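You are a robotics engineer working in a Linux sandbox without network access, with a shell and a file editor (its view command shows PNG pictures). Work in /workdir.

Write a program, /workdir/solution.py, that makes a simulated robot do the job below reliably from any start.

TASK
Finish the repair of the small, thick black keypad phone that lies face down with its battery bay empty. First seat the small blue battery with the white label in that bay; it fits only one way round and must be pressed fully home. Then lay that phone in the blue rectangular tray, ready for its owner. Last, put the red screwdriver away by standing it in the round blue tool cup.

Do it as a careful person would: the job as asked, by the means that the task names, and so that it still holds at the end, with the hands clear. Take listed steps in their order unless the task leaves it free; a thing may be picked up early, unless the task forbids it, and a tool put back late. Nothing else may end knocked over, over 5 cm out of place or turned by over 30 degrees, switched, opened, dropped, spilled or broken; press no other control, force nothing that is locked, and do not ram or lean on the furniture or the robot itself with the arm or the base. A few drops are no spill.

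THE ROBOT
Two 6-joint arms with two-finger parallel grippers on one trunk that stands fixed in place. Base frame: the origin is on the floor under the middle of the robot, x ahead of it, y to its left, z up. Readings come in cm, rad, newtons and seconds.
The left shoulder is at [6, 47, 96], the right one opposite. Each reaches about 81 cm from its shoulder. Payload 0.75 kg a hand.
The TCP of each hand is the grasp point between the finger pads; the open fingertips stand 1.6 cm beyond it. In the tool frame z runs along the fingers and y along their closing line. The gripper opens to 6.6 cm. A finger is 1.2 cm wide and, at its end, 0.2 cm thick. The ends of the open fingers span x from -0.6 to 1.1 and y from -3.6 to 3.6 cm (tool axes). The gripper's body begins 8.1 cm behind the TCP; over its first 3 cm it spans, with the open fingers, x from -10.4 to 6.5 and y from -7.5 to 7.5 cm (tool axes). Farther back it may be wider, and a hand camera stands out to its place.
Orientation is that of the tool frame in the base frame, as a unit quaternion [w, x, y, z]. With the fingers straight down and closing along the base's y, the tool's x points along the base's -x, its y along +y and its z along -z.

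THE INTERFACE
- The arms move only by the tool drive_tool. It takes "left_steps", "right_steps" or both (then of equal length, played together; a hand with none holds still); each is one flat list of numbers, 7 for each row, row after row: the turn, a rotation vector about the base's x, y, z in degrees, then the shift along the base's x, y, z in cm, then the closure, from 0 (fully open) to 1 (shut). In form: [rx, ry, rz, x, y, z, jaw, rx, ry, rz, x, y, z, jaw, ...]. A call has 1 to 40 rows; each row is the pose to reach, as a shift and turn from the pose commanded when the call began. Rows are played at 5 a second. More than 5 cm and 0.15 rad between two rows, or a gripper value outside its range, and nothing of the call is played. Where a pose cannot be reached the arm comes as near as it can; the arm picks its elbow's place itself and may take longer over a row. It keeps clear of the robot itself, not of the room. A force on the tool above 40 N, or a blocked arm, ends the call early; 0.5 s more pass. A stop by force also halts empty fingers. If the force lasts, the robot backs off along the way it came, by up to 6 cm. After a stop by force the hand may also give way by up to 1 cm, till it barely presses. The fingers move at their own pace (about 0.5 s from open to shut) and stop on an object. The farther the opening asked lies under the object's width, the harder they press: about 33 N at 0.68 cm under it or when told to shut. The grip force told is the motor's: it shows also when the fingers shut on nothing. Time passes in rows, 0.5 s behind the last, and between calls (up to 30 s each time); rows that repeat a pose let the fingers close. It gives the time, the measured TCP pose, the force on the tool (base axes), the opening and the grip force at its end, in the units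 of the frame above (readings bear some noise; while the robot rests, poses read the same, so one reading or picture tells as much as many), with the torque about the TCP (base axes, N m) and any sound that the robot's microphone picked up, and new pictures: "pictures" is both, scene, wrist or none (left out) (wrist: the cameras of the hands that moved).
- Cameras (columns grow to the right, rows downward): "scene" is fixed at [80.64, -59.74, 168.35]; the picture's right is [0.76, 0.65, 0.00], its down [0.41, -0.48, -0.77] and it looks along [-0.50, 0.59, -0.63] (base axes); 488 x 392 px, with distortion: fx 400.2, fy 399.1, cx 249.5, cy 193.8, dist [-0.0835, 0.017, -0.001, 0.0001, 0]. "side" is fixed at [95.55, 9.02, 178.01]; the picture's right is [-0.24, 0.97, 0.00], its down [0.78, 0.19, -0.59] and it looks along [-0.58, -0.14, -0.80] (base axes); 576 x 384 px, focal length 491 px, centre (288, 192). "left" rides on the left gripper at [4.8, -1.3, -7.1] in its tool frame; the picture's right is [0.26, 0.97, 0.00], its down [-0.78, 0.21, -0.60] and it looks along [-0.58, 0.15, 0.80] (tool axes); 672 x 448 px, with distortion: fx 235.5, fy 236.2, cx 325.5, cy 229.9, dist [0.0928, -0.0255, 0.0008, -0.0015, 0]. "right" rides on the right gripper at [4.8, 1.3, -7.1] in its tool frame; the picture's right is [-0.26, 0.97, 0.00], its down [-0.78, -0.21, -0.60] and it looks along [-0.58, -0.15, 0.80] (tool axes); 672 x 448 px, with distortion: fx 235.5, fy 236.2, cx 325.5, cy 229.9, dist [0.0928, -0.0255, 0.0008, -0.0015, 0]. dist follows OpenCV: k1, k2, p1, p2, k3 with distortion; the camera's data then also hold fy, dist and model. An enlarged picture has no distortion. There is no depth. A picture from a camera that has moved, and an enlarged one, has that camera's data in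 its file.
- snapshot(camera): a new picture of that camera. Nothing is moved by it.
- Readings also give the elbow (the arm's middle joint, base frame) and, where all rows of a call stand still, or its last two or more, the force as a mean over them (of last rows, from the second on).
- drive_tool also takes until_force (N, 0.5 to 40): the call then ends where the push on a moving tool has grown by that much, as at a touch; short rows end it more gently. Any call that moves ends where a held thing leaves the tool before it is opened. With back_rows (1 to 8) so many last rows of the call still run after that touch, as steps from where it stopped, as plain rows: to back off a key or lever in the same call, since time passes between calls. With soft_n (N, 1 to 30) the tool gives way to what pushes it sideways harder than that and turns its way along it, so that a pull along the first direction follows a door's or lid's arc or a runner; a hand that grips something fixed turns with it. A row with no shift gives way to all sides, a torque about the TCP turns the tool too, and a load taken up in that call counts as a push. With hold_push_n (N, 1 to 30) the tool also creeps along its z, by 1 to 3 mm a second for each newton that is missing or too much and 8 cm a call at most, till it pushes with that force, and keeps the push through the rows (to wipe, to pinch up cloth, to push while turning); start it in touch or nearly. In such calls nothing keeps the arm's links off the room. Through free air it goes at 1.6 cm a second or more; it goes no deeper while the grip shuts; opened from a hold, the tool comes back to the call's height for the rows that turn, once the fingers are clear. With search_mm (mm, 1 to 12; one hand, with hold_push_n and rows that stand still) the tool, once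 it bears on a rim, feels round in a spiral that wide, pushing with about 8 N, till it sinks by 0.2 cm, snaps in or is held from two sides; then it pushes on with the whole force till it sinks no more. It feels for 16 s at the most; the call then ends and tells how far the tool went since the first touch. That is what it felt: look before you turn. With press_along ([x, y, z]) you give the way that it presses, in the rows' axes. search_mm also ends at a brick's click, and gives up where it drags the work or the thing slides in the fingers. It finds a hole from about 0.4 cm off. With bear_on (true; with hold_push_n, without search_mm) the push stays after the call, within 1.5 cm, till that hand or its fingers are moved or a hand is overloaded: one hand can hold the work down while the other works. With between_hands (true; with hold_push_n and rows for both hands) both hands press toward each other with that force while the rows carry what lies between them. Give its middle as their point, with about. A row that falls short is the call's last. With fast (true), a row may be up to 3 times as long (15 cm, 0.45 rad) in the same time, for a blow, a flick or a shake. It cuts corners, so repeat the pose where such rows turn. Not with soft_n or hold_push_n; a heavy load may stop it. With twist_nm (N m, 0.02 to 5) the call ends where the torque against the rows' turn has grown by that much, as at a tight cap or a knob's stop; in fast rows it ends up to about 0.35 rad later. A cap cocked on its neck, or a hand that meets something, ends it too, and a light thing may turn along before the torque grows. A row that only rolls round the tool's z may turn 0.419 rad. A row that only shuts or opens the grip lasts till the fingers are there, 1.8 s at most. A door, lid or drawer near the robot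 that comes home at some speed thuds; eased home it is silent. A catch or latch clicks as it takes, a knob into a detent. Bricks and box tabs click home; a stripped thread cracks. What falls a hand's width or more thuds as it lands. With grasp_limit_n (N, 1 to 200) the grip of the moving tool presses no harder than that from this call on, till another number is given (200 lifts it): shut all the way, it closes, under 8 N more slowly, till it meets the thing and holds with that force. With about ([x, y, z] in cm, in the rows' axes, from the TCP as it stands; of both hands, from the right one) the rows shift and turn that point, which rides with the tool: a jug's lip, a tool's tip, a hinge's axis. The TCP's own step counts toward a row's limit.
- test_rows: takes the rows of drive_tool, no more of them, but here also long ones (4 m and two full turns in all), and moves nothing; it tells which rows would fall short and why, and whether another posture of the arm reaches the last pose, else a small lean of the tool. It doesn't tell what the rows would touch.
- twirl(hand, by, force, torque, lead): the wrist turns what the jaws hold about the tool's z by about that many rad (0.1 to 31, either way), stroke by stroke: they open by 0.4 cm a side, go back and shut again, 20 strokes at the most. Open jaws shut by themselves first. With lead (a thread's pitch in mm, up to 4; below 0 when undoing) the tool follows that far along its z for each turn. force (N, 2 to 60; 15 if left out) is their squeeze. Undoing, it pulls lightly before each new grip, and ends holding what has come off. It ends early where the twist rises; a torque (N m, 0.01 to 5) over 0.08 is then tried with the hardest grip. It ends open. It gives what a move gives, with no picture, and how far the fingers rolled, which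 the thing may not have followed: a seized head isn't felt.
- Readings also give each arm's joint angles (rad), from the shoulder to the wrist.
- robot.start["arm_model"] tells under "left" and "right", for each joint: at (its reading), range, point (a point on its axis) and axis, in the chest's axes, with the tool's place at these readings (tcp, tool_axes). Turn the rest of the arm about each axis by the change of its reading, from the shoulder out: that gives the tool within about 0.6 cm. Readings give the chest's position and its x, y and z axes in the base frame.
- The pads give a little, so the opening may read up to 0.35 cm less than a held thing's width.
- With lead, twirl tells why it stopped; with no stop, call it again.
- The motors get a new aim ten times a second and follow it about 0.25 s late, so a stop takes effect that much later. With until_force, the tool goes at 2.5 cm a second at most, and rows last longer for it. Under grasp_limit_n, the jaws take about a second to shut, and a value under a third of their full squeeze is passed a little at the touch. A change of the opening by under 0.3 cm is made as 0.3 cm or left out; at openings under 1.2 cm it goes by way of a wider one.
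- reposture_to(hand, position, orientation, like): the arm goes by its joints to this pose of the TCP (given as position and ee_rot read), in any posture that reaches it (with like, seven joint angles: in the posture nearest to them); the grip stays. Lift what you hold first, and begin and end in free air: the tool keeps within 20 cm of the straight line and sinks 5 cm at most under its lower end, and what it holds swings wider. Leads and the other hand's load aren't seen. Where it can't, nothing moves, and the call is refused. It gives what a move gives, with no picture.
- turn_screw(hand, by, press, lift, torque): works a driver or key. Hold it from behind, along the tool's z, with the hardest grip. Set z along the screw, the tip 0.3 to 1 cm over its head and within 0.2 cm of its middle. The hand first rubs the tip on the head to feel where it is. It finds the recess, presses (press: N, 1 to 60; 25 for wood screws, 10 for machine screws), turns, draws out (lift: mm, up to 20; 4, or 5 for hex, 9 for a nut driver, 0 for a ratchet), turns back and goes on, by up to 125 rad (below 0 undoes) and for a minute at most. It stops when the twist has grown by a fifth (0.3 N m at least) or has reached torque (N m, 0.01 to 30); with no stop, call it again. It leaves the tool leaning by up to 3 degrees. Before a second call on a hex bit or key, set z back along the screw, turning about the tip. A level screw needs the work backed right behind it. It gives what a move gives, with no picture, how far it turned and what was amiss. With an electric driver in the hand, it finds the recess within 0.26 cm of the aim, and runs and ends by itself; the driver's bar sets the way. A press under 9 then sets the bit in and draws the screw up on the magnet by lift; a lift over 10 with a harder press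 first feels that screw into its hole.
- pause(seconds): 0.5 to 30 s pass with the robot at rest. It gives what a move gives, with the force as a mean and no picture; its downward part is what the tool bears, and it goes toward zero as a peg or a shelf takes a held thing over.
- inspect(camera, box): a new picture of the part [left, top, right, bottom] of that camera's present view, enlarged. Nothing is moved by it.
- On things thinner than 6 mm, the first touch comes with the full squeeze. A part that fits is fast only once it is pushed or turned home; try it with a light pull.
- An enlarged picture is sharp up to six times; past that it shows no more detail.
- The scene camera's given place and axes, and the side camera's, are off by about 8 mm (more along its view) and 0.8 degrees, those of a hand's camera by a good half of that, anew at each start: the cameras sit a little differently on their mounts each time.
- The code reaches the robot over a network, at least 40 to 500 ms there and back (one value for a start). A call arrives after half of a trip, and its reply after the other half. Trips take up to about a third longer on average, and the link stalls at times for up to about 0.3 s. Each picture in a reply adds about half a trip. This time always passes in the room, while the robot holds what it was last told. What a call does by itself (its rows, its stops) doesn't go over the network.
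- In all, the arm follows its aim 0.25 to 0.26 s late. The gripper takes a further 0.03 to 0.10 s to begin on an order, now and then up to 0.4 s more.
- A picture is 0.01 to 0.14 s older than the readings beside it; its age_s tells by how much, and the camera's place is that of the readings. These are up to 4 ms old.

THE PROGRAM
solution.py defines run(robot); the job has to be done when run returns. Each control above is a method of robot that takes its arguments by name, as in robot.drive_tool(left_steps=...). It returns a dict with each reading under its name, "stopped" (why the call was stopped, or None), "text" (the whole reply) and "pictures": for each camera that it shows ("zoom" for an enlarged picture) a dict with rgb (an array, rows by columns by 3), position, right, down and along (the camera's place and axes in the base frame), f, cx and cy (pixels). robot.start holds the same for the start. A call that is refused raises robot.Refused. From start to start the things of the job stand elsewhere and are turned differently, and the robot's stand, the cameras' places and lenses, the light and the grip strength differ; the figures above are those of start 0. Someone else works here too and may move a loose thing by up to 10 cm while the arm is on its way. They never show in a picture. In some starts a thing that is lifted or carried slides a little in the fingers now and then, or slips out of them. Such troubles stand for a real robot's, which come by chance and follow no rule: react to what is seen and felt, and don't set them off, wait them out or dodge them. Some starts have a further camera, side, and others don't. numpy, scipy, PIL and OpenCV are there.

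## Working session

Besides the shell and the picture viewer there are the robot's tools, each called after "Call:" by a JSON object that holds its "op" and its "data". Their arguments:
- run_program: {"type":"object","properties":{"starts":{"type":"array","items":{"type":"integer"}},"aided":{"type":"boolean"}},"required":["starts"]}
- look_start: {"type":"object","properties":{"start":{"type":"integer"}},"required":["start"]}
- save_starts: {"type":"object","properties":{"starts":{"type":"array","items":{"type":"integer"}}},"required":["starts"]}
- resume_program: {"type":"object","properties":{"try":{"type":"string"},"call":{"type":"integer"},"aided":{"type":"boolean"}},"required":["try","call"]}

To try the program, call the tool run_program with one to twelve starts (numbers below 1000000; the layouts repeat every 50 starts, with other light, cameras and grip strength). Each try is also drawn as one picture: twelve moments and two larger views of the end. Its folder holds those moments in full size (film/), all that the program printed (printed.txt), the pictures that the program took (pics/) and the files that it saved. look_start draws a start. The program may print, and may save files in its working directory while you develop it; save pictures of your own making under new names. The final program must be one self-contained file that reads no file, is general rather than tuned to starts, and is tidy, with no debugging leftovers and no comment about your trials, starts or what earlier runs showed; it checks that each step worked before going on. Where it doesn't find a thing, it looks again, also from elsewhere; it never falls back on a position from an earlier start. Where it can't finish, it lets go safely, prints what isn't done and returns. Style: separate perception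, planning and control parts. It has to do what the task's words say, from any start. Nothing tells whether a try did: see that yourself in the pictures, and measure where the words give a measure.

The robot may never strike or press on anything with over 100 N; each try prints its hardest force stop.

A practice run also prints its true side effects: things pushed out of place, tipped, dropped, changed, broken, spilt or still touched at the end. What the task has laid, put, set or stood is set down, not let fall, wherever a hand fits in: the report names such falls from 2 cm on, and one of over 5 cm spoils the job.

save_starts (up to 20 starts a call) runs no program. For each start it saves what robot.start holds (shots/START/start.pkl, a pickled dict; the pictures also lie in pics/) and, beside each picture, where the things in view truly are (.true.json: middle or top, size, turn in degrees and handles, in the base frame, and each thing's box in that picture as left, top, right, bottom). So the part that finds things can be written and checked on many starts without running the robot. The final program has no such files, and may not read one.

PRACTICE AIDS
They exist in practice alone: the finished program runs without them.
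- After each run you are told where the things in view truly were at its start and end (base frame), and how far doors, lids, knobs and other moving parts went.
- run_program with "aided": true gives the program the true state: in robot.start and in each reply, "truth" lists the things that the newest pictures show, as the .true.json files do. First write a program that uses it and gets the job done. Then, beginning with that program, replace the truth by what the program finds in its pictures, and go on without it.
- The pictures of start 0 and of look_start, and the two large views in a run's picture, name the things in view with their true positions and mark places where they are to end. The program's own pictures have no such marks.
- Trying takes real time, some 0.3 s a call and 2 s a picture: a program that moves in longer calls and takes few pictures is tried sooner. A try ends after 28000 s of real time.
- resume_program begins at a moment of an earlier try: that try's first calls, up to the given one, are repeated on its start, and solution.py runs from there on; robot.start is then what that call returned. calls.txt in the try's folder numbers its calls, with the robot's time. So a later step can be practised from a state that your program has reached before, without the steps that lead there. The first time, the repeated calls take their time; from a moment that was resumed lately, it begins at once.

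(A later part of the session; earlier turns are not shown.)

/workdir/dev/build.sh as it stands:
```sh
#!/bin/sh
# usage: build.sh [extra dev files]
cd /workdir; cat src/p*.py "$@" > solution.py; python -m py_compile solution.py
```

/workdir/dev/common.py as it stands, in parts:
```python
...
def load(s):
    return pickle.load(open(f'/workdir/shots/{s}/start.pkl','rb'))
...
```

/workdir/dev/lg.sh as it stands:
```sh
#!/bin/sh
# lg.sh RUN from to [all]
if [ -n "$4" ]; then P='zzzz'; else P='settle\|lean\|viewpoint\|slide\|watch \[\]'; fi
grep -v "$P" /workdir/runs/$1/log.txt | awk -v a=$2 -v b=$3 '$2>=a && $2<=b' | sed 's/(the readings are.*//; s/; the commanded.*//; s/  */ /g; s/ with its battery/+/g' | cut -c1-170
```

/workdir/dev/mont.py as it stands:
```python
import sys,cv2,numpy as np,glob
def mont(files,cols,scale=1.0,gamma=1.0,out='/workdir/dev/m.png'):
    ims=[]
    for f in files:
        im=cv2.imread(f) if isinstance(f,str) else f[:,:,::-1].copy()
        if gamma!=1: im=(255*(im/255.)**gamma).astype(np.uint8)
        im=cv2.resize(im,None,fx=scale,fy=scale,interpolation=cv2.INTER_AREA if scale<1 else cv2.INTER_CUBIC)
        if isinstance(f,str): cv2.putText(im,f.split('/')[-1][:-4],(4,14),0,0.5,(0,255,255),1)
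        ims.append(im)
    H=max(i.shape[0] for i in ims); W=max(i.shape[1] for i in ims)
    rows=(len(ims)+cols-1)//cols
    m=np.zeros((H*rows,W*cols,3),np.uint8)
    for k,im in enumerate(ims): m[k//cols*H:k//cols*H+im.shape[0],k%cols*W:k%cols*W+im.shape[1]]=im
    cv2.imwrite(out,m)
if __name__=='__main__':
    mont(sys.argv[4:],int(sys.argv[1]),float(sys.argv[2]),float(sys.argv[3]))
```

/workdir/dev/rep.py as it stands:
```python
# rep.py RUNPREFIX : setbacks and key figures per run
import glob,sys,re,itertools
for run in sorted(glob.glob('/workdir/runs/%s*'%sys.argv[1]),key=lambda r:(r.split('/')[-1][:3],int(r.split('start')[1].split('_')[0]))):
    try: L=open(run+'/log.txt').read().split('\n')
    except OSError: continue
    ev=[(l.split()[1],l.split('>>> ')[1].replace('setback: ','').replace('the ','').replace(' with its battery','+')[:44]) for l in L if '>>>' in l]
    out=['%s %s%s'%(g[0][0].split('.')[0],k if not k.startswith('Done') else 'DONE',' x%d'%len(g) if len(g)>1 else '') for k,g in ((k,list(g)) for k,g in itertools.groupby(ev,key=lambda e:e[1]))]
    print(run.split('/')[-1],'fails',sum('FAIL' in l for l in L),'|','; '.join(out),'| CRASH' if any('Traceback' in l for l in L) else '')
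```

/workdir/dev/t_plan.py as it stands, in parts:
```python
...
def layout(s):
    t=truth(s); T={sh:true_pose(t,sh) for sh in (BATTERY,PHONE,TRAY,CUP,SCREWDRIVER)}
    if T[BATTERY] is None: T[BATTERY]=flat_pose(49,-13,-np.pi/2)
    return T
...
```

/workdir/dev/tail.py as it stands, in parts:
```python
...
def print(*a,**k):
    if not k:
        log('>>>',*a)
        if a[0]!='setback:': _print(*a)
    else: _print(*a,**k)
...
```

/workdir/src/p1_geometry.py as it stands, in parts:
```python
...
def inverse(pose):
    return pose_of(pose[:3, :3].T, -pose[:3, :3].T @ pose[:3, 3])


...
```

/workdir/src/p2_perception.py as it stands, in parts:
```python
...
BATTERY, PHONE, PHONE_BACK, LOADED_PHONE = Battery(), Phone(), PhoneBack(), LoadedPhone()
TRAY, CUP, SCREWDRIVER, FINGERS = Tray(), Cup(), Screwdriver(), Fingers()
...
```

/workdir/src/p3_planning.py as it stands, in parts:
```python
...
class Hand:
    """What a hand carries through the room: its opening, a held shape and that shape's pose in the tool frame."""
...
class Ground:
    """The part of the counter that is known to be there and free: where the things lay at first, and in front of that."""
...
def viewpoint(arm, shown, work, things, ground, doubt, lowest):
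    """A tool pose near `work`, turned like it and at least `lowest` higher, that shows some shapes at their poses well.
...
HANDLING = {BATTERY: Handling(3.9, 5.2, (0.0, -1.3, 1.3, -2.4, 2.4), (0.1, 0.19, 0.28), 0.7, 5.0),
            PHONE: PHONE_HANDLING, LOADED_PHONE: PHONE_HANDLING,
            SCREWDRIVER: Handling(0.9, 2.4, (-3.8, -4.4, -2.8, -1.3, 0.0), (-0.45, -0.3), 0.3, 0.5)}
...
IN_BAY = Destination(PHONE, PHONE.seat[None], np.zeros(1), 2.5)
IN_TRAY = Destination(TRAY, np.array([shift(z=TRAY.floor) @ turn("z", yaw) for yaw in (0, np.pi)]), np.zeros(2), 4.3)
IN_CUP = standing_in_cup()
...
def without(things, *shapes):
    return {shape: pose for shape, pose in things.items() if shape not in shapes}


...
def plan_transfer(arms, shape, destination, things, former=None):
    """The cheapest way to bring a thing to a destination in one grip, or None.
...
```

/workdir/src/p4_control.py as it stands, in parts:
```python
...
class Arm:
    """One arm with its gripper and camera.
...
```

```bash
cd /workdir/dev; cat lib.py; cat common.py | head -40
sed -i 's/    ground=np.vstack.*/    ground=Ground(T)/' t_plan.py
cat > t_vp.py <<'E'
from t_plan import *
class R:
    def __init__(s,d): s.start=d
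def setpose(arm,p): arm.reading=p
d=load(0); arms=[Arm(R(d),x) for x in ('left','right')]
f=lambda r,w:'None' if r is None else '(%.0f %.0f %.0f)'%tuple((r-w)[:3,3])
for s in range(int(sys.argv[1]),int(sys.argv[2])):
    T=layout(s); g=Ground(T); out='%d: '%s; t0=time.time()
    for shape,dest,base,looks in ((BATTERY,IN_BAY,PHONE,((1.0,2.2),(0.3,1.5))),(PHONE,IN_TRAY,TRAY,((0.8,4.6),(0.3,4.3))),(SCREWDRIVER,IN_CUP,CUP,((2.5,2),(1,2)))):
        for a in arms: a.hand=Hand()
        TT=dict(T) if shape is BATTERY else without(T,BATTERY) if shape is PHONE else without(T,BATTERY,PHONE)
        p=plan_transfer(arms,shape,dest,TT)
        if p is None: out+=shape.name[:3]+' noplan | '; continue
        over=np.ptp(shape.corners[:,2])+0.4; w=TT[shape]@p.hold
        out+=shape.name[:3]+' '+f(viewpoint(p.arm,{shape:TT[shape]},w,TT,g,2.0,over+2.5),w)
        p.arm.hand=Hand(HANDLING[shape].width,shape,inverse(p.hold)); TT=without(TT,shape); w=TT[base]@p.goal@p.hold
        for doubt,low in looks: out+=f(viewpoint(p.arm,{base:TT[base]},w,TT,g,doubt,low),w)
        out+=' | '
    print(out,'%.0fs'%(time.time()-t0),flush=True)
E
(python t_vp.py 0 25 > /tmp/a.txt 2>&1 &  python t_vp.py 25 50 > /tmp/b.txt 2>&1; wait); cat /tmp/a.txt /tmp/b.txt
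```

```text
import glob
for f in sorted(glob.glob('/workdir/src/p*.py')): exec(compile(open(f).read(),f,'exec'))
import pickle, json, os, sys, time
from mont import mont
np.set_printoptions(suppress=True,precision=2,linewidth=170)
def overlay(view,items,g=0.7):
    im=(255*(view.rgb/255.)**g).astype(np.uint8).copy()
    im[view.hidden>0]=im[view.hidden>0]//2+np.uint8([0,50,0])
    for (shape,pose),c in zip(items,[(255,0,0),(255,255,0),(0,255,0),(0,255,255),(255,0,255)]*9):
        e=shape.edges(apply(inverse(pose),view.eye))
        for u in view.project(apply(pose,e[:,:3])):
            if abs(u).max()<3000: cv2.circle(im,(int(u[0]*16),int(u[1]*16)),12,c,-1,cv2.LINE_AA,4)
    return im
NAMES={'battery':'blue battery','phone':'keypad phone','tray':'blue parts tray','cup':'blue tool cup','screwdriver':'red screwdriver'}
def true_pose(t,shape):
    t=t.get(NAMES[shape.name])
    return None if t is None else flat_pose(*t['centre'][:2],np.radians(t['yaw']))@shift(z=shape.rest_height)
SH={s.name:s for s in (BATTERY,PHONE,LOADED_PHONE,TRAY,CUP,SCREWDRIVER)}
def loadv(f):
    rgb,d,items=pickle.load(open(f,'rb')); v=View.__new__(View); v.__dict__.update(d); v.rgb=np.float32(rgb); v._images={}
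    return v,[(SH[n],p) for n,p in items]
def P6(p): return np.r_[p[:3,3],np.degrees(rotation_vector(p))]
SH={type(s).__name__:s for s in (BATTERY,PHONE,PHONE_BACK,LOADED_PHONE,TRAY,CUP,SCREWDRIVER)}
def loadv(f):
    rgb,d,items,tr=pickle.load(open(f,'rb')); v=View.__new__(View); v.__dict__.update(d); v.rgb=np.float32(cv2.imdecode(rgb,-1)); v.hidden=cv2.imdecode(v.hidden,-1); v._images={}; v.truth=tr
    return v,[(SH[n],p) for n,p in items]
def detail(v,sh,pose,width=None,g=0.7):
    im=(255*(v.rgb/255.)**g).astype(np.uint8).copy(); im[v.hidden>0]=im[v.hidden>0]//2+np.uint8([0,50,0])
    m=measure_edges(sh,v,pose,width or sh.search_widths[-1])
    if m is None: return im
    pts,nor,tg,found,rad=m[:5]; px=v.project(apply(pose,pts)); miss=np.sum((px-tg)*nor,1)/rad
    for u,f,mm in zip(px,found,miss):
        c=(0,255,0) if f and abs(mm)<0.45 else (255,160,0) if f else (255,0,0)
        cv2.circle(im,(int(u[0]*16),int(u[1]*16)),24,c,-1,cv2.LINE_AA,4)
    return im
import pickle, json, glob, os, numpy as np
def load(s):
    return pickle.load(open(f'/workdir/shots/{s}/start.pkl','rb'))
def truth(s):
    t={}
    for f in glob.glob(f'/workdir/shots/{s}/pics/*.true.json'):
        for th in json.load(open(f))['things']:
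            t[th['name']]=th
    return t
def starts():
    return sorted(int(x) for x in os.listdir('/workdir/shots'))
0: bat (0 0 3)(0 -2 2)(-1 -1 2) | pho (0 0 4)(2 -4 5)(0 -3 4) | scr (0 0 4)(-12 0 2)(-10 0 2) |  1s
1: bat (0 0 3)(2 -2 2)(1 -1 2) | pho (-2 0 4)(4 -13 6)(3 -13 4) | scr (-2 0 4)(-21 -6 2)(-8 0 2) |  1s
2: bat (0 0 3)(-5 0 2)(-1 1 2) | pho noplan | scr (-2 0 4)(-9 -12 2)(-3 -8 2) |  1s
3: bat (0 0 3)(0 -7 2)(0 -1 2) | pho (0 2 4)(-4 6 5)(2 3 4) | scr (0 0 4)(-12 6 2)(-10 5 2) |  1s
4: bat (0 0 3)(-2 -2 2)(-1 0 2) | pho noplan | scr (-2 0 4)(-15 -12 2)(-5 -8 2) |  1s
5: bat (0 0 3)(-2 -2 2)(-1 0 2) | pho (0 0 4)(-4 2 5)(-2 2 4) | scr (0 0 4)(-12 -9 2)(-5 -5 2) |  1s
6: bat (0 0 3)(-7 5 4)(-1 -5 2) | pho (0 2 4)(-2 4 5)(-2 3 4) | scr (-2 0 6)(-18 -12 2)(-5 -5 2) |  1s
7: bat (0 0 3)(-5 5 2)(0 1 2) | pho (0 0 4)(2 -2 5)(2 -2 4) | scr (0 2 4)(-9 -9 2)(-8 -8 2) |  1s
8: bat (0 0 3)(-2 2 2)(0 1 2) | pho (0 0 4)(0 4 5)(0 3 4) | scr (0 0 4)(-15 0 2)(-8 0 2) |  1s
9: bat (0 0 3)(-3 -7 2)(-1 -1 2) | pho (0 2 4)(-4 2 5)(-2 2 4) | scr (0 2 4)(-24 24 2)(-8 5 2) |  1s
10: bat (0 0 3)(-5 5 2)(0 1 2) | pho (0 0 4)(0 -2 5)(0 -2 4) | scr (0 0 4)(-9 -6 2)(-10 -3 2) |  1s
11: bat (0 0 3)(-2 3 2)(0 1 2) | pho (0 0 4)(0 4 5)(2 3 4) | scr (-2 0 4)(-3 -9 2)(-5 -10 2) |  1s
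12: bat (0 0 3)(0 -2 2)(0 -1 2) | pho noplan | scr noplan |  0s
13: bat noplan | pho noplan | scr (-2 -2 4)(-21 -12 2)(-5 -5 2) |  0s
14: bat (0 0 3)(2 0 2)(1 -1 2) | pho noplan | scr (0 0 4)(-12 6 2)(-13 3 2) |  1s
15: bat (0 0 3)(0 3 2)(0 1 2) | pho (0 0 4)(-6 -6 5)(-5 -5 4) | scr noplan |  1s
16: bat (0 0 3)(-2 -2 2)(-1 0 2) | pho (0 2 4)(-9 -7 5)(-2 2 4) | scr (0 -2 4)(-6 12 2)(-8 10 2) |  1s
17: bat noplan | pho (-2 0 4)(-4 0 5)(-3 5 4) | scr (-2 0 4)(-18 -12 2)(-5 -5 2) |  1s
18: bat (0 0 3)(-2 -5 2)(0 -1 2) | pho (0 0 4)(-2 2 5)(-2 2 4) | scr (0 0 4)(-15 0 2)(-8 0 2) |  1s
19: bat (0 0 3)(2 -5 2)(0 -1 2) | pho (0 2 4)(-2 2 5)(-2 2 4) | scr (2 0 4)(-12 6 2)(-13 3 2) |  1s
20: bat (0 0 3)(3 -5 2)(0 -1 2) | pho (-2 0 4)(-4 -7 5)(-3 -5 4) | scr (0 0 4)(-9 -6 2)(-10 -5 2) |  1s
21: bat (0 0 3)(-2 3 2)(0 1 2) | pho (0 0 4)(-2 -11 5)(-3 -2 4) | scr (0 0 4)(-18 -6 2)(-5 -5 2) |  1s
22: bat (0 0 3)(-3 0 2)(-3 0 2) | pho noplan | scr noplan |  0s
23: bat (0 0 3)(0 -7 2)(-1 -3 2) | pho (0 2 4)(0 -13 6)(-5 2 4) | scr (0 0 4)(-9 6 2)(-8 5 2) |  1s
24: bat (0 0 3)(0 3 2)(1 1 2) | pho (0 0 4)(-2 -11 5)(-3 -2 4) | scr (-2 0 4)(-9 -12 2)(-3 -8 2) |  1s
25: bat (0 0 3)(7 2 2)(1 0 2) | pho noplan | scr (0 0 4)(-9 -3 2)(-10 0 2) |  1s
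26: bat (0 0 3)(-2 0 2)(-1 0 2) | pho noplan | scr (0 0 4)(-15 0 2)(-8 0 2) |  1s
27: bat noplan | pho (0 0 4)(0 4 5)(0 3 4) | scr (-2 0 4)(-24 -6 2)(-3 -8 2) |  1s
28: bat (0 0 3)(-2 2 2)(-1 1 2) | pho (0 0 4)(4 2 5)(3 0 4) | scr (0 0 4)(-12 -9 2)(-5 -5 2) |  1s
29: bat noplan | pho (0 0 4)(0 4 5)(0 3 4) | scr (0 -2 4)(-9 -12 2)(-5 -3 2) |  1s
30: bat (0 0 3)(-2 2 2)(-1 1 2) | pho noplan | scr (0 0 4)(-12 -3 2)(-10 -3 2) |  1s
31: bat noplan | pho (0 0 4)(0 4 5)(0 3 4) | scr (0 0 4)(-9 -6 2)(-5 -5 2) |  1s
32: bat (0 0 3)(-2 -2 2)(-1 -1 2) | pho noplan | scr (-2 0 4)(-15 3 4)(-5 -3 2) |  1s
33: bat (0 0 3)(-5 0 2)(-1 0 2) | pho noplan | scr (-2 0 4)(-12 3 2)(-10 3 2) |  1s
34: bat (0 0 3)(-7 -3 2)(-3 0 2) | pho noplan | scr (-2 0 4)(-12 -15 2)(-5 -8 2) |  1s
35: bat (0 0 3)(-2 2 2)(-1 1 2) | pho noplan | scr noplan |  0s
36: bat (0 0 3)(0 0 2)(0 0 2) | pho noplan | scr (0 2 4)(-21 6 2)(-8 0 2) |  1s
37: bat (0 0 3)(-2 3 2)(0 1 2) | pho (0 0 4)(-2 -11 5)(-2 -2 4) | scr noplan |  1s
38: bat (0 0 3)(-5 0 2)(-3 0 2) | pho (0 0 4)(-4 2 5)(-3 2 4) | scr noplan |  1s
39: bat (0 0 3)(-3 -7 2)(-1 -1 2) | pho (0 0 4)(7 -11 8)(-2 -2 4) | scr (0 0 4)(-12 -6 2)(-5 -5 2) |  1s
40: bat noplan | pho (-2 0 4)(6 -11 5)(-5 -8 4) | scr (0 2 4)(-24 3 2)(-8 0 2) |  1s
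41: bat (0 0 3)(-2 3 2)(0 1 2) | pho (0 0 4)(2 -13 5)(-8 -6 4) | scr (0 2 4)(-21 6 2)(-8 0 2) |  1s
42: bat (0 0 3)(-5 0 2)(-1 0 2) | pho (0 0 4)(-2 0 5)(-2 0 4) | scr noplan |  1s
43: bat (0 0 3)(3 -5 2)(0 -1 2) | pho (-2 0 4)(-9 -9 5)(-8 -8 4) | scr (0 0 4)(-18 6 2)(-8 0 2) |  1s
44: bat (0 0 3)(2 -2 2)(0 -1 2) | pho (0 0 4)(-2 2 5)(-2 2 4) | scr (-2 0 4)(-12 -12 2)(-5 -8 2) |  1s
45: bat (0 0 3)(-2 2 2)(-1 1 2) | pho (0 0 4)(-2 -13 5)(-2 -3 4) | scr (0 0 4)(-12 0 2)(-13 0 2) |  1s
46: bat (0 -2 3)(-2 -7 2)(0 -4 2) | pho (0 0 4)(-6 0 5)(-5 0 4) | scr (0 0 4)(-15 0 2)(-8 0 2) |  1s
47: bat noplan | pho noplan | scr (0 -2 4)(-9 -15 2)(-3 -8 2) |  0s
48: bat (0 0 3)(7 -2 2)(1 -1 2) | pho noplan | scr (0 0 4)(-9 -6 2)(-10 -5 2) |  1s
49: bat (0 0 3)(2 -2 2)(1 -1 2) | pho noplan | scr (0 0 4)(-12 -3 2)(-8 0 2) |  1s
```

```bash
cd /workdir; dev/build.sh dev/tail.py; df -h /workdir | tail -1; du -sh runs
```

```text
/dev/vda        252G  3.4G   78G   5% /
1.7G	runs
```

Call:
{"op": "run_program", "data": {"starts": [6,7,13,4,9,14,15,17], "aided": true}}

```text
start 6: the program ran to its end; ended at 273 s after 174 calls; force stops 0; side effects: none; picture: runs/017_start6/film.png
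truly, at the start (base frame, cm): keypad phone middle [48.4, 3.0, 90.7], turned 2.0 degrees; blue parts tray middle [37.8, 19.6, 91.7], turned 157.0 degrees; red screwdriver middle [37.3, 7.8, 90.5], turned 110.0 degrees; blue tool cup middle [66.1, 12.5, 94.3], turned -90.0 degrees; swivel cap middle [42.7, 9.8, 90.6], turned to -0.0 degrees (shut 0.0, open 360.0); silver middle frame middle [59.6, 36.2, 90.3], turned -2.0 degrees
truly, at the end (base frame, cm): keypad phone middle [37.6, 19.5, 91.1], turned -22.0 degrees; blue parts tray middle [37.8, 19.8, 91.7], turned 158.0 degrees; red screwdriver middle [66.4, 12.6, 94.9], turned 95.0 degrees; blue tool cup middle [66.1, 12.5, 94.3], turned -90.0 degrees; blue battery middle [37.1, 18.0, 91.5], turned -22.0 degrees; silver middle frame middle [59.6, 36.2, 90.3], turned -2.0 degrees
truly, parts that move: swivel cap turns from 0 (shut) to 360 (open) degrees: -0 at the start, -0 to -0 on the way, -0 at the end; swivel cap turns from 0 (shut) to 360 (open) degrees: -0 at the start, -0 to 1.4 on the way, 1.4 at the end; swivel cap turns from 0 (shut) to 360 (open) degrees: 0 at the start, 0 to 0 on the way, 0 at the end; tweezers leg turns from 0 (shut) to 3 (open) degrees: 3 at the start, 3 to 3 on the way, 3 at the end; power button slides from 0 (shut) to 1 (open) mm: -0 at the start, -0 to -0 on the way, -0 at the end; left board screw turns from 0 (shut) to 1080 (open) degrees: 0 at the start, 0 to 0 on the way, 0 at the end; right board screw turns from 0 (shut) to 1080 (open) degrees: 0 at the start, 0 to 0 on the way, 0 at the end; swivel cap turns from 0 (shut) to 360 (open) degrees: 1.2 at the start, 1.2 to 1.2 on the way, 1.2 at the end
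Done: the battery is home, the phone lies in the tray and the screwdriver stands in the cup.

start 7: the program ran to its end; ended at 591 s after 394 calls; force stops 0; side effects: none; picture: runs/017_start7/film.png
truly, at the start (base frame, cm): keypad phone middle [37.0, -6.8, 90.7], turned -124.0 degrees; blue parts tray middle [31.9, 16.0, 91.7], turned 64.0 degrees; red screwdriver middle [45.8, 7.6, 90.5], turned -164.0 degrees; blue tool cup middle [53.8, 12.2, 94.3], turned 17.0 degrees; swivel cap middle [44.2, 13.1, 90.6], turned to -0.0 degrees (shut 0.0, open 360.0); blue battery middle [44.0, -18.0, 90.3], turned -90.0 degrees; old screen middle [61.1, -36.5, 90.1], turned -91.0 degrees; white glue tube middle [62.0, -36.1, 91.4], turned -78.0 degrees; torch box lid middle [67.6, -46.6, 95.3], turned to -0.0 degrees (shut 0.0, open 105.0); head torch middle [67.5, -46.8, 92.3], turned -84.0 degrees; silver middle frame middle [54.6, 31.2, 90.3], turned -2.0 degrees; plum 6.5 inch screen guard middle [60.0, -26.4, 90.0], turned -77.0 degrees; clear torch box middle [67.6, -46.7, 92.3], turned -84.0 degrees
truly, at the end (base frame, cm): keypad phone middle [32.2, 15.8, 91.1], turned -116.0 degrees; blue parts tray middle [31.9, 16.0, 91.7], turned 64.0 degrees; red screwdriver middle [53.9, 12.3, 94.9], turned 25.0 degrees; blue tool cup middle [53.9, 12.2, 94.3], turned 16.0 degrees; blue battery middle [30.8, 16.5, 91.5], turned -116.0 degrees; silver middle frame middle [54.6, 31.2, 90.3], turned -2.0 degrees; old screen middle [61.1, -36.5, 90.1], turned -91.0 degrees; white glue tube middle [62.0, -36.1, 91.4], turned -78.0 degrees; plum 6.5 inch screen guard middle [60.0, -26.4, 90.0], turned -77.0 degrees; swivel cap middle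 [57.5, 13.2, 99.4], turned to -0.0 degrees (shut 0.0, open 360.0)
truly, parts that move: swivel cap turns from 0 (shut) to 360 (open) degrees: -0 at the start, -0 to -0 on the way, -0 at the end; torch box lid turns from 0 (shut) to 105 (open) degrees: -0 at the start, -0 to -0 on the way, -0 at the end; swivel cap turns from 0 (shut) to 360 (open) degrees: -0 at the start, -0 to 0.3 on the way, 0.3 at the end; swivel cap turns from 0 (shut) to 360 (open) degrees: 0 at the start, 0 to 0 on the way, 0 at the end; power button slides from 0 (shut) to 1 (open) mm: -0 at the start, -0 to -0 on the way, -0 at the end; tweezers leg turns from 0 (shut) to 3 (open) degrees: 3 at the start, 3 to 3 on the way, 3 at the end; swivel cap turns from 0 (shut) to 360 (open) degrees: 0.4 at the start, 0.4 to 0.4 on the way, 0.4 at the end; swivel cap turns from 0 (shut) to 360 (open) degrees: 0.5 at the start, 0.5 to 0.5 on the way, 0.5 at the end
Done: the battery is home, the phone lies in the tray and the screwdriver stands in the cup.

start 13: the program ran to its end; ended at 391 s after 263 calls; force stops 0; side effects: none; picture: runs/017_start13/film.png
truly, at the start (base frame, cm): keypad phone middle [45.4, -4.4, 90.7], turned 101.0 degrees; blue parts tray middle [43.5, 28.8, 91.7], turned 5.0 degrees; red screwdriver middle [45.6, 18.6, 90.5], turned 88.0 degrees; blue tool cup middle [64.3, 8.3, 94.3], turned -91.0 degrees; swivel cap middle [51.4, 18.4, 90.6], turned to -0.0 degrees (shut 0.0, open 360.0); blue battery middle [49.0, -18.0, 90.3], turned -90.0 degrees; silver middle frame middle [59.6, 31.2, 90.3], turned -2.0 degrees
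truly, at the end (base frame, cm): keypad phone middle [43.6, 28.8, 91.1], turned -175.0 degrees; blue parts tray middle [43.5, 28.8, 91.7], turned 5.0 degrees; red screwdriver middle [65.2, 8.9, 95.0], turned 37.0 degrees; blue tool cup middle [64.3, 8.3, 94.3], turned -91.0 degrees; blue battery middle [43.4, 30.3, 91.5], turned -175.0 degrees; silver middle frame middle [59.6, 31.2, 90.3], turned -2.0 degrees
truly, parts that move: swivel cap turns from 0 (shut) to 360 (open) degrees: -0 at the start, -0 to -0 on the way, -0 at the end; swivel cap turns from 0 (shut) to 360 (open) degrees: -0 at the start, -0 to -0 on the way, -0 at the end; swivel cap turns from 0 (shut) to 360 (open) degrees: 0 at the start, 0 to 0 on the way, 0 at the end; tweezers leg turns from 0 (shut) to 3 (open) degrees: 3 at the start, 3 to 3 on the way, 3 at the end; power button slides from 0 (shut) to 1 (open) mm: -0 at the start, -0 to -0 on the way, -0 at the end; right board screw turns from 0 (shut) to 1080 (open) degrees: 0 at the start, 0 to 0 on the way, 0 at the end; swivel cap turns from 0 (shut) to 360 (open) degrees: -1.6 at the start, -1.6 to -1.6 on the way, -1.6 at the end; swivel cap turns from 0 (shut) to 360 (open) degrees: -1.6 at the start, -1.6 to -1.6 on the way, -1.6 at the end
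Done: the battery is home, the phone lies in the tray and the screwdriver stands in the cup.

start 4: the program ran to its end; ended at 279 s after 169 calls; force stops 0; side effects: none; picture: runs/017_start4/film.png
truly, at the start (base frame, cm): keypad phone middle [30.7, -8.0, 90.7], turned -39.0 degrees; blue parts tray middle [32.2, 16.8, 91.7], turned 83.0 degrees; red screwdriver middle [49.1, 7.2, 90.5], turned 122.0 degrees; blue tool cup middle [61.1, 7.5, 94.3], turned -90.0 degrees; blue battery middle [44.0, -18.0, 90.3], turned -90.0 degrees; swivel cap middle [54.0, 10.3, 90.6], turned to -0.0 degrees (shut 0.0, open 360.0); phone battery middle [59.2, -7.1, 90.7], turned -36.0 degrees; opened phone middle [59.9, -6.1, 90.8], turned -36.0 degrees; red work mat top [61.3, -17.3, 90.3], turned -90.0 degrees; silver middle frame middle [54.6, 31.2, 90.3], turned -2.0 degrees; plum 6.5 inch screen guard middle [60.0, -26.4, 90.0], turned -77.0 degrees
truly, at the end (base frame, cm): keypad phone middle [32.2, 16.7, 91.1], turned -97.0 degrees; blue parts tray middle [32.2, 16.8, 91.7], turned 83.0 degrees; red screwdriver middle [61.2, 7.6, 94.9], turned -45.0 degrees; blue tool cup middle [61.2, 7.5, 94.3], turned -90.0 degrees; blue battery middle [30.7, 16.9, 91.5], turned -97.0 degrees; silver middle frame middle [54.6, 31.2, 90.3], turned -2.0 degrees; old screen middle [61.1, -36.5, 90.1], turned -91.0 degrees; white glue tube middle [62.0, -36.2, 91.4], turned -78.0 degrees; plum 6.5 inch screen guard middle [60.0, -26.4, 90.0], turned -77.0 degrees
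truly, parts that move: swivel cap turns from 0 (shut) to 360 (open) degrees: -0 at the start, -0 to -0 on the way, -0 at the end; power button slides from 0 (shut) to 1 (open) mm: -0 at the start, -0 to -0 on the way, -0 at the end; swivel cap turns from 0 (shut) to 360 (open) degrees: -0 at the start, -0 to -0 on the way, -0 at the end; swivel cap turns from 0 (shut) to 360 (open) degrees: 0 at the start, 0 to 0 on the way, 0 at the end; SIM tray slides from 0 (shut) to 22 (open) mm: 0 at the start, 0 to 0 on the way, 0 at the end; left board screw turns from 0 (shut) to 1080 (open) degrees: 0 at the start, 0 to 0 on the way, 0 at the end; right board screw turns from 0 (shut) to 1080 (open) degrees: 0 at the start, 0 to 0 on the way, 0 at the end; tweezers leg turns from 0 (shut) to 3 (open) degrees: 3 at the start, 3 to 3 on the way, 3 at the end
Done: the battery is home, the phone lies in the tray and the screwdriver stands in the cup.

start 9: the program ran to its end; ended at 512 s after 385 calls; force stops 0; side effects: none; picture: runs/017_start9/film.png
truly, at the start (base frame, cm): keypad phone middle [41.2, -3.2, 90.7], turned -15.0 degrees; blue parts tray middle [39.4, 24.7, 91.7], turned -164.0 degrees; red screwdriver middle [49.3, 9.8, 90.5], turned 3.0 degrees; blue tool cup middle [58.0, 14.6, 94.3], turned 45.0 degrees; swivel cap middle [49.6, 4.0, 90.6], turned to -0.0 degrees (shut 0.0, open 360.0); silver middle frame middle [59.6, 31.2, 90.3], turned -2.0 degrees; blue battery middle [49.0, -18.0, 90.3], turned -90.0 degrees
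truly, at the end (base frame, cm): keypad phone middle [39.3, 24.8, 91.1], turned 15.0 degrees; blue parts tray middle [39.4, 24.7, 91.7], turned -164.0 degrees; red screwdriver middle [35.9, 10.2, 90.5], turned -60.0 degrees; blue tool cup middle [58.0, 14.6, 94.3], turned 45.0 degrees; blue battery middle [39.7, 23.3, 91.5], turned 15.0 degrees; swivel cap middle [30.9, 7.3, 90.6], turned to -0.1 degrees (shut 0.0, open 360.0); silver middle frame middle [59.6, 31.2, 90.3], turned -2.0 degrees
truly, parts that move: swivel cap turns from 0 (shut) to 360 (open) degrees: -0 at the start, -0.1 to 0.4 on the way, -0.1 at the end; swivel cap turns from 0 (shut) to 360 (open) degrees: -0 at the start, -0 to -0 on the way, -0 at the end; swivel cap turns from 0 (shut) to 360 (open) degrees: 0 at the start, 0 to 0 on the way, 0 at the end; tweezers leg turns from 0 (shut) to 3 (open) degrees: 3 at the start, 3 to 3 on the way, 3 at the end; power button slides from 0 (shut) to 1 (open) mm: -0 at the start, -0 to -0 on the way, -0 at the end; left board screw turns from 0 (shut) to 1080 (open) degrees: 0 at the start, 0 to 0 on the way, 0 at the end; swivel cap turns from 0 (shut) to 360 (open) degrees: -0 at the start, -0 to -0 on the way, -0 at the end; swivel cap turns from 0 (shut) to 360 (open) degrees: 0.8 at the start, 0.8 to 0.8 on the way, 0.8 at the end
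Not done: standing the screwdriver in the cup; the cup cannot be seen from near

start 14: the program ran to its end; ended at 593 s after 377 calls; force stops 0; side effects: none; picture: runs/017_start14/film.png
truly, at the start (base frame, cm): keypad phone middle [40.8, -5.5, 90.7], turned 101.0 degrees; blue parts tray middle [32.9, 17.1, 91.7], turned 52.0 degrees; red screwdriver middle [44.2, 3.3, 90.5], turned -93.0 degrees; blue tool cup middle [61.1, 7.5, 94.3], turned -90.0 degrees; swivel cap middle [38.4, 3.5, 90.6], turned to -0.0 degrees (shut 0.0, open 360.0); blue battery middle [44.0, -18.0, 90.3], turned -90.0 degrees; phone battery middle [59.2, -7.1, 90.7], turned -36.0 degrees; opened phone middle [59.9, -6.1, 90.8], turned -36.0 degrees; silver middle frame middle [54.6, 31.2, 90.3], turned -2.0 degrees; red work mat top [61.3, -17.3, 90.3], turned -90.0 degrees
truly, at the end (base frame, cm): keypad phone middle [32.8, 17.7, 91.1], turned -128.0 degrees; blue parts tray middle [32.9, 17.1, 91.7], turned 52.0 degrees; red screwdriver middle [61.1, 7.5, 94.9], turned 105.0 degrees; blue tool cup middle [61.1, 7.5, 94.3], turned -90.0 degrees; blue battery middle [31.6, 18.6, 91.5], turned -129.0 degrees; silver middle frame middle [54.6, 31.2, 90.3], turned -2.0 degrees; old screen middle [61.1, -36.5, 90.1], turned -91.0 degrees; white glue tube middle [62.0, -36.1, 91.4], turned -78.0 degrees; plum 6.5 inch screen guard middle [60.0, -26.4, 90.0], turned -77.0 degrees
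truly, parts that move: swivel cap turns from 0 (shut) to 360 (open) degrees: -0 at the start, -0 to -0 on the way, -0 at the end; swivel cap turns from 0 (shut) to 360 (open) degrees: -0 at the start, -0 to -0 on the way, -0 at the end; swivel cap turns from 0 (shut) to 360 (open) degrees: 0 at the start, 0 to 0 on the way, 0 at the end; tweezers leg turns from 0 (shut) to 3 (open) degrees: 3 at the start, 3 to 3 on the way, 3 at the end; power button slides from 0 (shut) to 1 (open) mm: -0 at the start, -0 to -0 on the way, -0 at the end; left board screw turns from 0 (shut) to 1080 (open) degrees: 0 at the start, 0 to 0 on the way, 0 at the end; right board screw turns from 0 (shut) to 1080 (open) degrees: 0 at the start, 0 to 0 on the way, 0 at the end; swivel cap turns from 0 (shut) to 360 (open) degrees: -0 at the start, -0 to -0 on the way, -0 at the end
Done: the battery is home, the phone lies in the tray and the screwdriver stands in the cup.

start 15: the program ran to its end; ended at 441 s after 230 calls; force stops 0; side effects: none; picture: runs/017_start15/film.png
truly, at the start (base frame, cm): keypad phone middle [30.8, -2.7, 90.7], turned -160.0 degrees; blue parts tray middle [39.9, 25.7, 91.7], turned -51.0 degrees; red screwdriver middle [44.5, 7.0, 90.5], turned 113.0 degrees; blue tool cup middle [61.1, 7.5, 94.3], turned -90.0 degrees; swivel cap middle [49.8, 9.3, 90.6], turned to -0.0 degrees (shut 0.0, open 360.0); blue battery middle [44.0, -18.0, 90.3], turned -90.0 degrees; old screen middle [61.1, -36.5, 90.1], turned -91.0 degrees; white glue tube middle [62.0, -36.1, 91.4], turned -78.0 degrees; torch box lid middle [67.6, -46.6, 95.3], turned to -0.0 degrees (shut 0.0, open 105.0); silver middle frame middle [54.6, 31.2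, 90.3], turned -2.0 degrees; head torch middle [67.5, -46.8, 92.3], turned -84.0 degrees; plum 6.5 inch screen guard middle [60.0, -26.4, 90.0], turned -77.0 degrees; clear torch box middle [67.6, -46.7, 92.3], turned -84.0 degrees
truly, at the end (base frame, cm): keypad phone middle [40.0, 25.8, 91.1], turned -51.0 degrees; blue parts tray middle [39.9, 25.7, 91.7], turned -51.0 degrees; red screwdriver middle [61.1, 7.4, 94.9], turned -71.0 degrees; blue tool cup middle [61.2, 7.5, 94.3], turned -90.0 degrees; blue battery middle [38.8, 24.9, 91.5], turned -51.0 degrees; silver middle frame middle [54.6, 31.2, 90.3], turned -2.0 degrees; old screen middle [61.1, -36.5, 90.1], turned -91.0 degrees; white glue tube middle [62.0, -36.1, 91.4], turned -78.0 degrees; plum 6.5 inch screen guard middle [60.0, -26.4, 90.0], turned -77.0 degrees
truly, parts that move: swivel cap turns from 0 (shut) to 360 (open) degrees: -0 at the start, -0 to -0 on the way, -0 at the end; torch box lid turns from 0 (shut) to 105 (open) degrees: -0 at the start, -0 to -0 on the way, -0 at the end; swivel cap turns from 0 (shut) to 360 (open) degrees: -0 at the start, -0 to -0 on the way, -0 at the end; swivel cap turns from 0 (shut) to 360 (open) degrees: 0 at the start, 0 to 0 on the way, 0 at the end; power button slides from 0 (shut) to 1 (open) mm: -0 at the start, -0 to -0 on the way, -0 at the end; left board screw turns from 0 (shut) to 1080 (open) degrees: 0 at the start, 0 to 0 on the way, 0 at the end; tweezers leg turns from 0 (shut) to 3 (open) degrees: 3 at the start, 3 to 3 on the way, 3 at the end; swivel cap turns from 0 (shut) to 360 (open) degrees: -0.5 at the start, -0.5 to -0.5 on the way, -0.5 at the end
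Done: the battery is home, the phone lies in the tray and the screwdriver stands in the cup.

start 17: the program ran to its end; ended at 349 s after 169 calls; force stops 0; side effects: none; picture: runs/017_start17/film.png
truly, at the start (base frame, cm): keypad phone middle [42.9, -2.1, 90.7], turned 54.0 degrees; blue parts tray middle [34.8, 25.0, 91.7], turned -151.0 degrees; red screwdriver middle [38.9, 7.1, 90.5], turned 73.0 degrees; blue tool cup middle [61.1, 7.5, 94.3], turned -90.0 degrees; blue battery middle [44.0, -18.0, 90.3], turned -90.0 degrees; swivel cap middle [44.4, 5.4, 90.6], turned to -0.0 degrees (shut 0.0, open 360.0); phone battery middle [59.2, -7.1, 90.7], turned -36.0 degrees; opened phone middle [59.9, -6.1, 90.8], turned -36.0 degrees; red work mat top [61.3, -17.3, 90.3], turned -90.0 degrees; silver middle frame middle [54.6, 31.2, 90.3], turned -2.0 degrees
truly, at the end (base frame, cm): keypad phone middle [37.0, 0.7, 90.7], turned 52.0 degrees; blue parts tray middle [34.8, 25.0, 91.7], turned -151.0 degrees; red screwdriver middle [38.9, 7.1, 90.5], turned 73.0 degrees; blue tool cup middle [61.1, 7.5, 94.3], turned -90.0 degrees; silver middle frame middle [54.6, 31.2, 90.3], turned -2.0 degrees; blue battery middle [41.2, -8.4, 90.3], turned -91.0 degrees; old screen middle [61.1, -36.5, 90.1], turned -91.0 degrees; white glue tube middle [62.0, -36.2, 91.4], turned -78.0 degrees; plum 6.5 inch screen guard middle [60.0, -26.4, 90.0], turned -77.0 degrees
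truly, parts that move: swivel cap turns from 0 (shut) to 360 (open) degrees: -0 at the start, -0 to -0 on the way, -0 at the end; power button slides from 0 (shut) to 1 (open) mm: -0 at the start, -0 to -0 on the way, -0 at the end; swivel cap turns from 0 (shut) to 360 (open) degrees: -0 at the start, -0 to -0 on the way, -0 at the end; swivel cap turns from 0 (shut) to 360 (open) degrees: 0 at the start, 0 to 0 on the way, 0 at the end; tweezers leg turns from 0 (shut) to 3 (open) degrees: 3 at the start, 3 to 3 on the way, 3 at the end; left board screw turns from 0 (shut) to 1080 (open) degrees: 0 at the start, 0 to 0 on the way, 0 at the end; right board screw turns from 0 (shut) to 1080 (open) degrees: 0 at the start, 0 to 0 on the way, 0 at the end
Not done: seating the battery, laying the phone in the tray, standing the screwdriver in the cup; no grip brings the battery there
```

```bash
cd /workdir/dev; python rep.py 017
```

```text
017_start4 fails 4 | 278 DONE 
017_start6 fails 6 | 272 DONE 
017_start7 fails 21 | 253 phone+ cannot be seen from near; 344 cannot find tray; 359 tray has moved; 367 phone+ has moved; 418 screwdriver has shifted in fingers x2; 490 screwdriver slipped out of fingers; 526 screwdriver has shifted in fingers; 589 DONE 
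017_start9 fails 43 | 211 screwdriver has moved; 271 cup cannot be seen from near x13; 477 Not done: standing screwdriver in cup; cup c 
017_start13 fails 9 | 214 tray cannot be seen from near; 260 phone+ has shifted in fingers; 390 DONE 
017_start14 fails 16 | 285 screwdriver has shifted in fingers x6; 591 DONE 
017_start15 fails 8 | 54 battery slipped out of fingers; 359 screwdriver has shifted in fingers; 437 DONE 
017_start17 fails 3 | 38 phone has moved; 87 no grip brings battery there x13; 339 Not done: seating battery, laying phone in t 
```

```bash
cd /workdir/dev; ./lg.sh 017_start17 30 110; echo; ./lg.sh 017_start9 205 300
```

```text
 14 38.8 travel left [40.26 -0.77 96.48] err [-0.07 0.17 -0.04] 0.2 q [-1. 0.76 0.92 0.17 1.07 -0.43]
 15 38.8 v006_Phone_FAIL doubt 2.0
 17 38.8 v007_Phone_FAIL doubt 2.0
 18 38.8 v008_Phone_FAIL doubt 2.0
 19 38.8 v009_Phone doubt 2.0 sup 0.76 seen 0.75 delta [ -0.1 -0.14 1.47 -33.06 -2.94 -6. ] TRUE err (9.2 -0.7 173.0) foot 90.0
 19 38.8 >>> setback: the phone has moved
 21 49.9 detour None inf
 21 49.9 detour None inf
 23 60.8 travel left [ 25. 40.91 113. ] err [ 0.39 -0.22 0.98] 0.3 q [-0.31 -0.28 1.56 -0. 1.86 -0.32]
 25 69.2 travel right [ 44.11 -17.49 94.6 ] err [-0.26 -0.24 0.18] 0.3 q [0.66 0.65 1.11 0. 1.38 0.66]
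 26 69.2 v010_Batter doubt 1.6 sup 1.00 seen 1.00 delta [ 0.67 0.8 -0.11 2.2 -2.77 4.5 ] TRUE err (0.5 -0.2 4.6) foot 90.0
 26 69.2 DRAG battery [0. 1.5 0. ] [ 44.27 -17.96 90. 0. 0. -89.83] tilt 0
 27 71.5 GRIP 0.0
 31 81.8 PRESS 3 False h 0.59
 35 87.0 v011_Batter doubt 2.0 sup 1.00 seen 1.00 delta [ 0.01 0.03 -0.04 0.57 -0.18 -0.06] TRUE err (0.3 0.2 -0.2) foot 90.0
 35 87.0 >>> setback: no grip brings the battery there
 35 87.0 detour None inf
 35 87.0 detour None inf
 37 92.0 travel right [ 45.02 -16.94 94.6 ] err [0.04 0.08 0.19] 0.2 q [ 0.68 0.7 1.04 -0.06 1.41 0.62]
 38 92.0 v012_Batter doubt 1.6 sup 1.00 seen 1.00 delta [ 0.01 -0.01 0.01 0.01 -0.14 0.07] TRUE err (0.3 0.2 -0.1) foot 90.0
 38 92.0 DRAG battery [-0.39 1.45 0. ] [ 44.59 -16.94 90. -0. -0. -90.09] tilt 0
 39 94.3 GRIP 0.0
 43 104.2 PRESS 3 False h 0.53
 47 109.3 v013_Batter doubt 2.0 sup 1.00 seen 1.00 delta [ 0.01 0.03 -0.07 0.81 -0.06 0.07] TRUE err (0.4 0.1 -0.5) foot 90.0
 47 109.3 >>> setback: no grip brings the battery there
 47 109.3 detour None inf
 47 109.3 detour None inf

123 206.2 travel left [48.16 8.47 95.9 ] err [-0.12 -0.02 -0.14] 2.8 q [-0.72 0.84 0.77 -0.07 1.31 0.77]
124 206.2 v044_Screwd doubt 2.0 sup 0.89 seen 1.00 delta [ 0.97 -0.34 0.01 0.49 -0.02 0.28] TRUE err (-0.1 0.8 0.5) foot 89.9
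126 206.2 v045_Cup doubt 2.0 sup 1.00 seen 1.00 delta [-0.01 -0. -0.05 0.04 -0.1 -0.75] TRUE err (-0.9 0.3 -43.4) foot 90.0
128 206.2 PLAN screwdriver left cost 6.4 y -4.4 tilt 12 roll 11 cam +1 goal tilt 88
130 211.9 travel left [49.16 7.34 93.4 ] err [-0.17 -0.05 -0.08] 0.1 q [-0.73 0.88 0.79 -0.06 1.21 0.76]
131 211.9 v046_Screwd_FAIL doubt 0.8
133 211.9 v047_Screwd_FAIL doubt 2.0
134 211.9 v048_Screwd doubt 2.0 sup 0.88 seen 0.44 delta [ 0.19 1.52 0.44 -1.17 -0.04 -0.18] TRUE err (0.1 0.8 -1.0) foot 89.9
134 211.9 >>> setback: the screwdriver has moved
135 216.8 PLAN screwdriver left cost 3.7 y -4.4 tilt 12 roll 0 cam +1 goal tilt 88
137 221.0 travel left [45.29 8.45 95.82] err [ 0.12 0.06 -0.26] 1.1 q [-0.73 0.79 0.87 -0.13 1.31 0.34]
138 221.0 v049_Screwd doubt 2.0 sup 0.81 seen 1.00 delta [-0.14 0.08 0.23 1.92 -0.23 0.71] TRUE err (-0.0 0.9 -0.3) foot 89.9
140 221.0 v050_Cup doubt 2.0 sup 0.99 seen 1.00 delta [ 0. -0. -0.01 0.04 -0.06 -1.29] TRUE err (-0.9 0.3 -44.4) foot 90.0
142 221.0 PLAN screwdriver left cost 3.7 y -4.4 tilt 12 roll 0 cam +1 goal tilt 88
144 227.1 travel left [45.23 7.53 93.32] err [-0.06 0.03 0.69] 0.7 q [-0.75 0.82 0.86 -0.12 1.3 0.33]
145 227.1 v051_Screwd doubt 0.8 sup 0.95 seen 0.89 delta [-0. 0.13 0.29 1.69 0.03 0.09] TRUE err (-0.0 0.8 -0.2) foot 89.9
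153 242.1 GRIP 0.7
155 244.1 v052_held sup 0.91 seen 0.50 delta [-0.2 -0.03 -0.07 0.65 -0. 0.27]
155 244.1 PLAN screwdriver left cost 3.3 y -4.3 tilt 13 roll -0 cam +1 goal tilt 82
157 261.4 travel left [ 42.69 34.73 103.15] err [ 0.01 -0.07 0.35] 1.8 q [ 0.21 0.36 1.85 -1.4 1.55 2.1 ]
158 261.4 v053_Cup_FAIL doubt 2.0
161 261.4 v054_Cup doubt 2.0 sup 0.99 seen 1.00 delta [-0.02 -0.01 -0.06 0.04 -0.08 -0.22] TRUE err (-0.9 0.3 -43.3) foot 90.0
162 266.5 travel left [ 36.57 34.73 105.15] err [0.21 0.08 0.03] 0.5 q [ 0.25 0.15 2.03 -1.37 1.58 2.12]
163 266.5 v055_Cup_FAIL doubt 2.0
166 266.5 v056_Cup doubt 2.0 sup 0.97 seen 1.00 delta [-0. -0.01 -0.03 0. -0.09 -2.09] TRUE err (-0.9 0.3 -45.2) foot 90.0
167 271.2 travel left [ 33.51 37.79 107.15] err [-0.04 0.01 0.03] 0.1 q [ 0.39 0.05 2.07 -1.29 1.7 2.08]
168 271.2 v057_Cup_FAIL doubt 2.0
171 271.2 v058_Cup doubt 2.0 sup 1.00 seen 1.00 delta [-0.02 -0.01 -0.07 -0.01 -0.1 -1.08] TRUE err (-0.9 0.3 -43.7) foot 90.0
173 271.2 v059_Cup doubt 2.0 sup 0.97 seen 1.00 delta [-0.01 -0. -0.02 -0.01 -0.03 -1.51] TRUE err (-0.9 0.3 -45.1) foot 90.0
173 271.2 >>> setback: the cup cannot be seen from near
173 271.2 PLAN screwdriver left cost 3.3 y -4.3 tilt 13 roll -0 cam +1 goal tilt 82
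174 278.8 travel left [ 42.7 34.73 103.15] err [-0.1 -0.04 -0.15] 0.4 q [ 0.21 0.36 1.85 -1.39 1.54 2.13]
175 278.8 v060_Cup_FAIL doubt 2.0
178 278.8 v061_Cup doubt 2.0 sup 0.97 seen 1.00 delta [ 0. -0. -0.01 -0.04 -0.01 -0.77] TRUE err (-0.9 0.3 -45.2) foot 90.0
179 283.9 travel left [ 36.58 34.73 105.15] err [0.16 0.02 0.22] 0.8 q [ 0.25 0.14 2.03 -1.36 1.57 2.12]
180 283.9 v062_Cup_FAIL doubt 2.0
183 283.9 v063_Cup doubt 2.0 sup 0.97 seen 1.00 delta [-0.01 -0.01 -0.05 0.04 -0.16 -1.28] TRUE err (-0.9 0.3 -45.5) foot 90.0
184 288.6 travel left [ 33.51 37.8 107.15] err [-0.02 0.05 0.1 ] 0.2 q [ 0.39 0.04 2.07 -1.29 1.7 2.08]
185 288.6 v064_Cup_FAIL doubt 2.0
188 288.6 v065_Cup doubt 2.0 sup 0.99 seen 1.00 delta [-0.02 -0. -0.06 0.08 -0.1 -1.2 ] TRUE err (-0.9 0.3 -45.1) foot 90.0
190 288.6 v066_Cup doubt 2.0 sup 0.97 seen 1.00 delta [-0.01 -0.01 -0.03 -0.02 -0.11 0.35] TRUE err (-1.0 0.3 -45.5) foot 90.0
190 288.6 >>> setback: the cup cannot be seen from near
190 288.6 PLAN screwdriver left cost 3.3 y -4.3 tilt 13 roll -0 cam +1 goal tilt 82
191 296.0 travel left [ 42.69 34.72 103.15] err [-0.14 -0.04 -0.33] 0.8 q [ 0.21 0.37 1.85 -1.39 1.54 2.13]
192 296.0 v067_Cup_FAIL doubt 2.0
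195 296.0 v068_Cup doubt 2.0 sup 1.00 seen 1.00 delta [-0. -0. -0.02 -0.02 -0.06 0.03] TRUE err (-0.9 0.3 -43.5) foot 90.0
```

```bash
cd /workdir/dev; cat sv.py; python sv.py 017_start17 3 0.6 6-9; cp m.png m1.png; python sv.py 017_start9 3 0.6 53 55 57 46 47 48
```

```text
# sv.py RUNPREFIX cols scale n1 n2 ... | pattern
from lib import *
run=glob.glob('/workdir/runs/%s*'%sys.argv[1])[0]; ims=[]
for a in sys.argv[4:]:
    if '-' in a: lo,hi=map(int,a.split('-')); fs=sum([glob.glob(run+'/v%03d_*.pkl'%i) for i in range(lo,hi+1)],[])
    else: fs=sorted(glob.glob(run+('/v%03d_*.pkl'%int(a) if a.isdigit() else '/v*%s*.pkl'%a)))
    for f in fs:
        v,it=loadv(f); im=overlay(v,it[:1]); cv2.putText(im,os.path.basename(f)[:-4],(5,25),0,0.9,(255,255,0),2); ims.append(im)
mont(ims,int(sys.argv[2]),float(sys.argv[3]))
```

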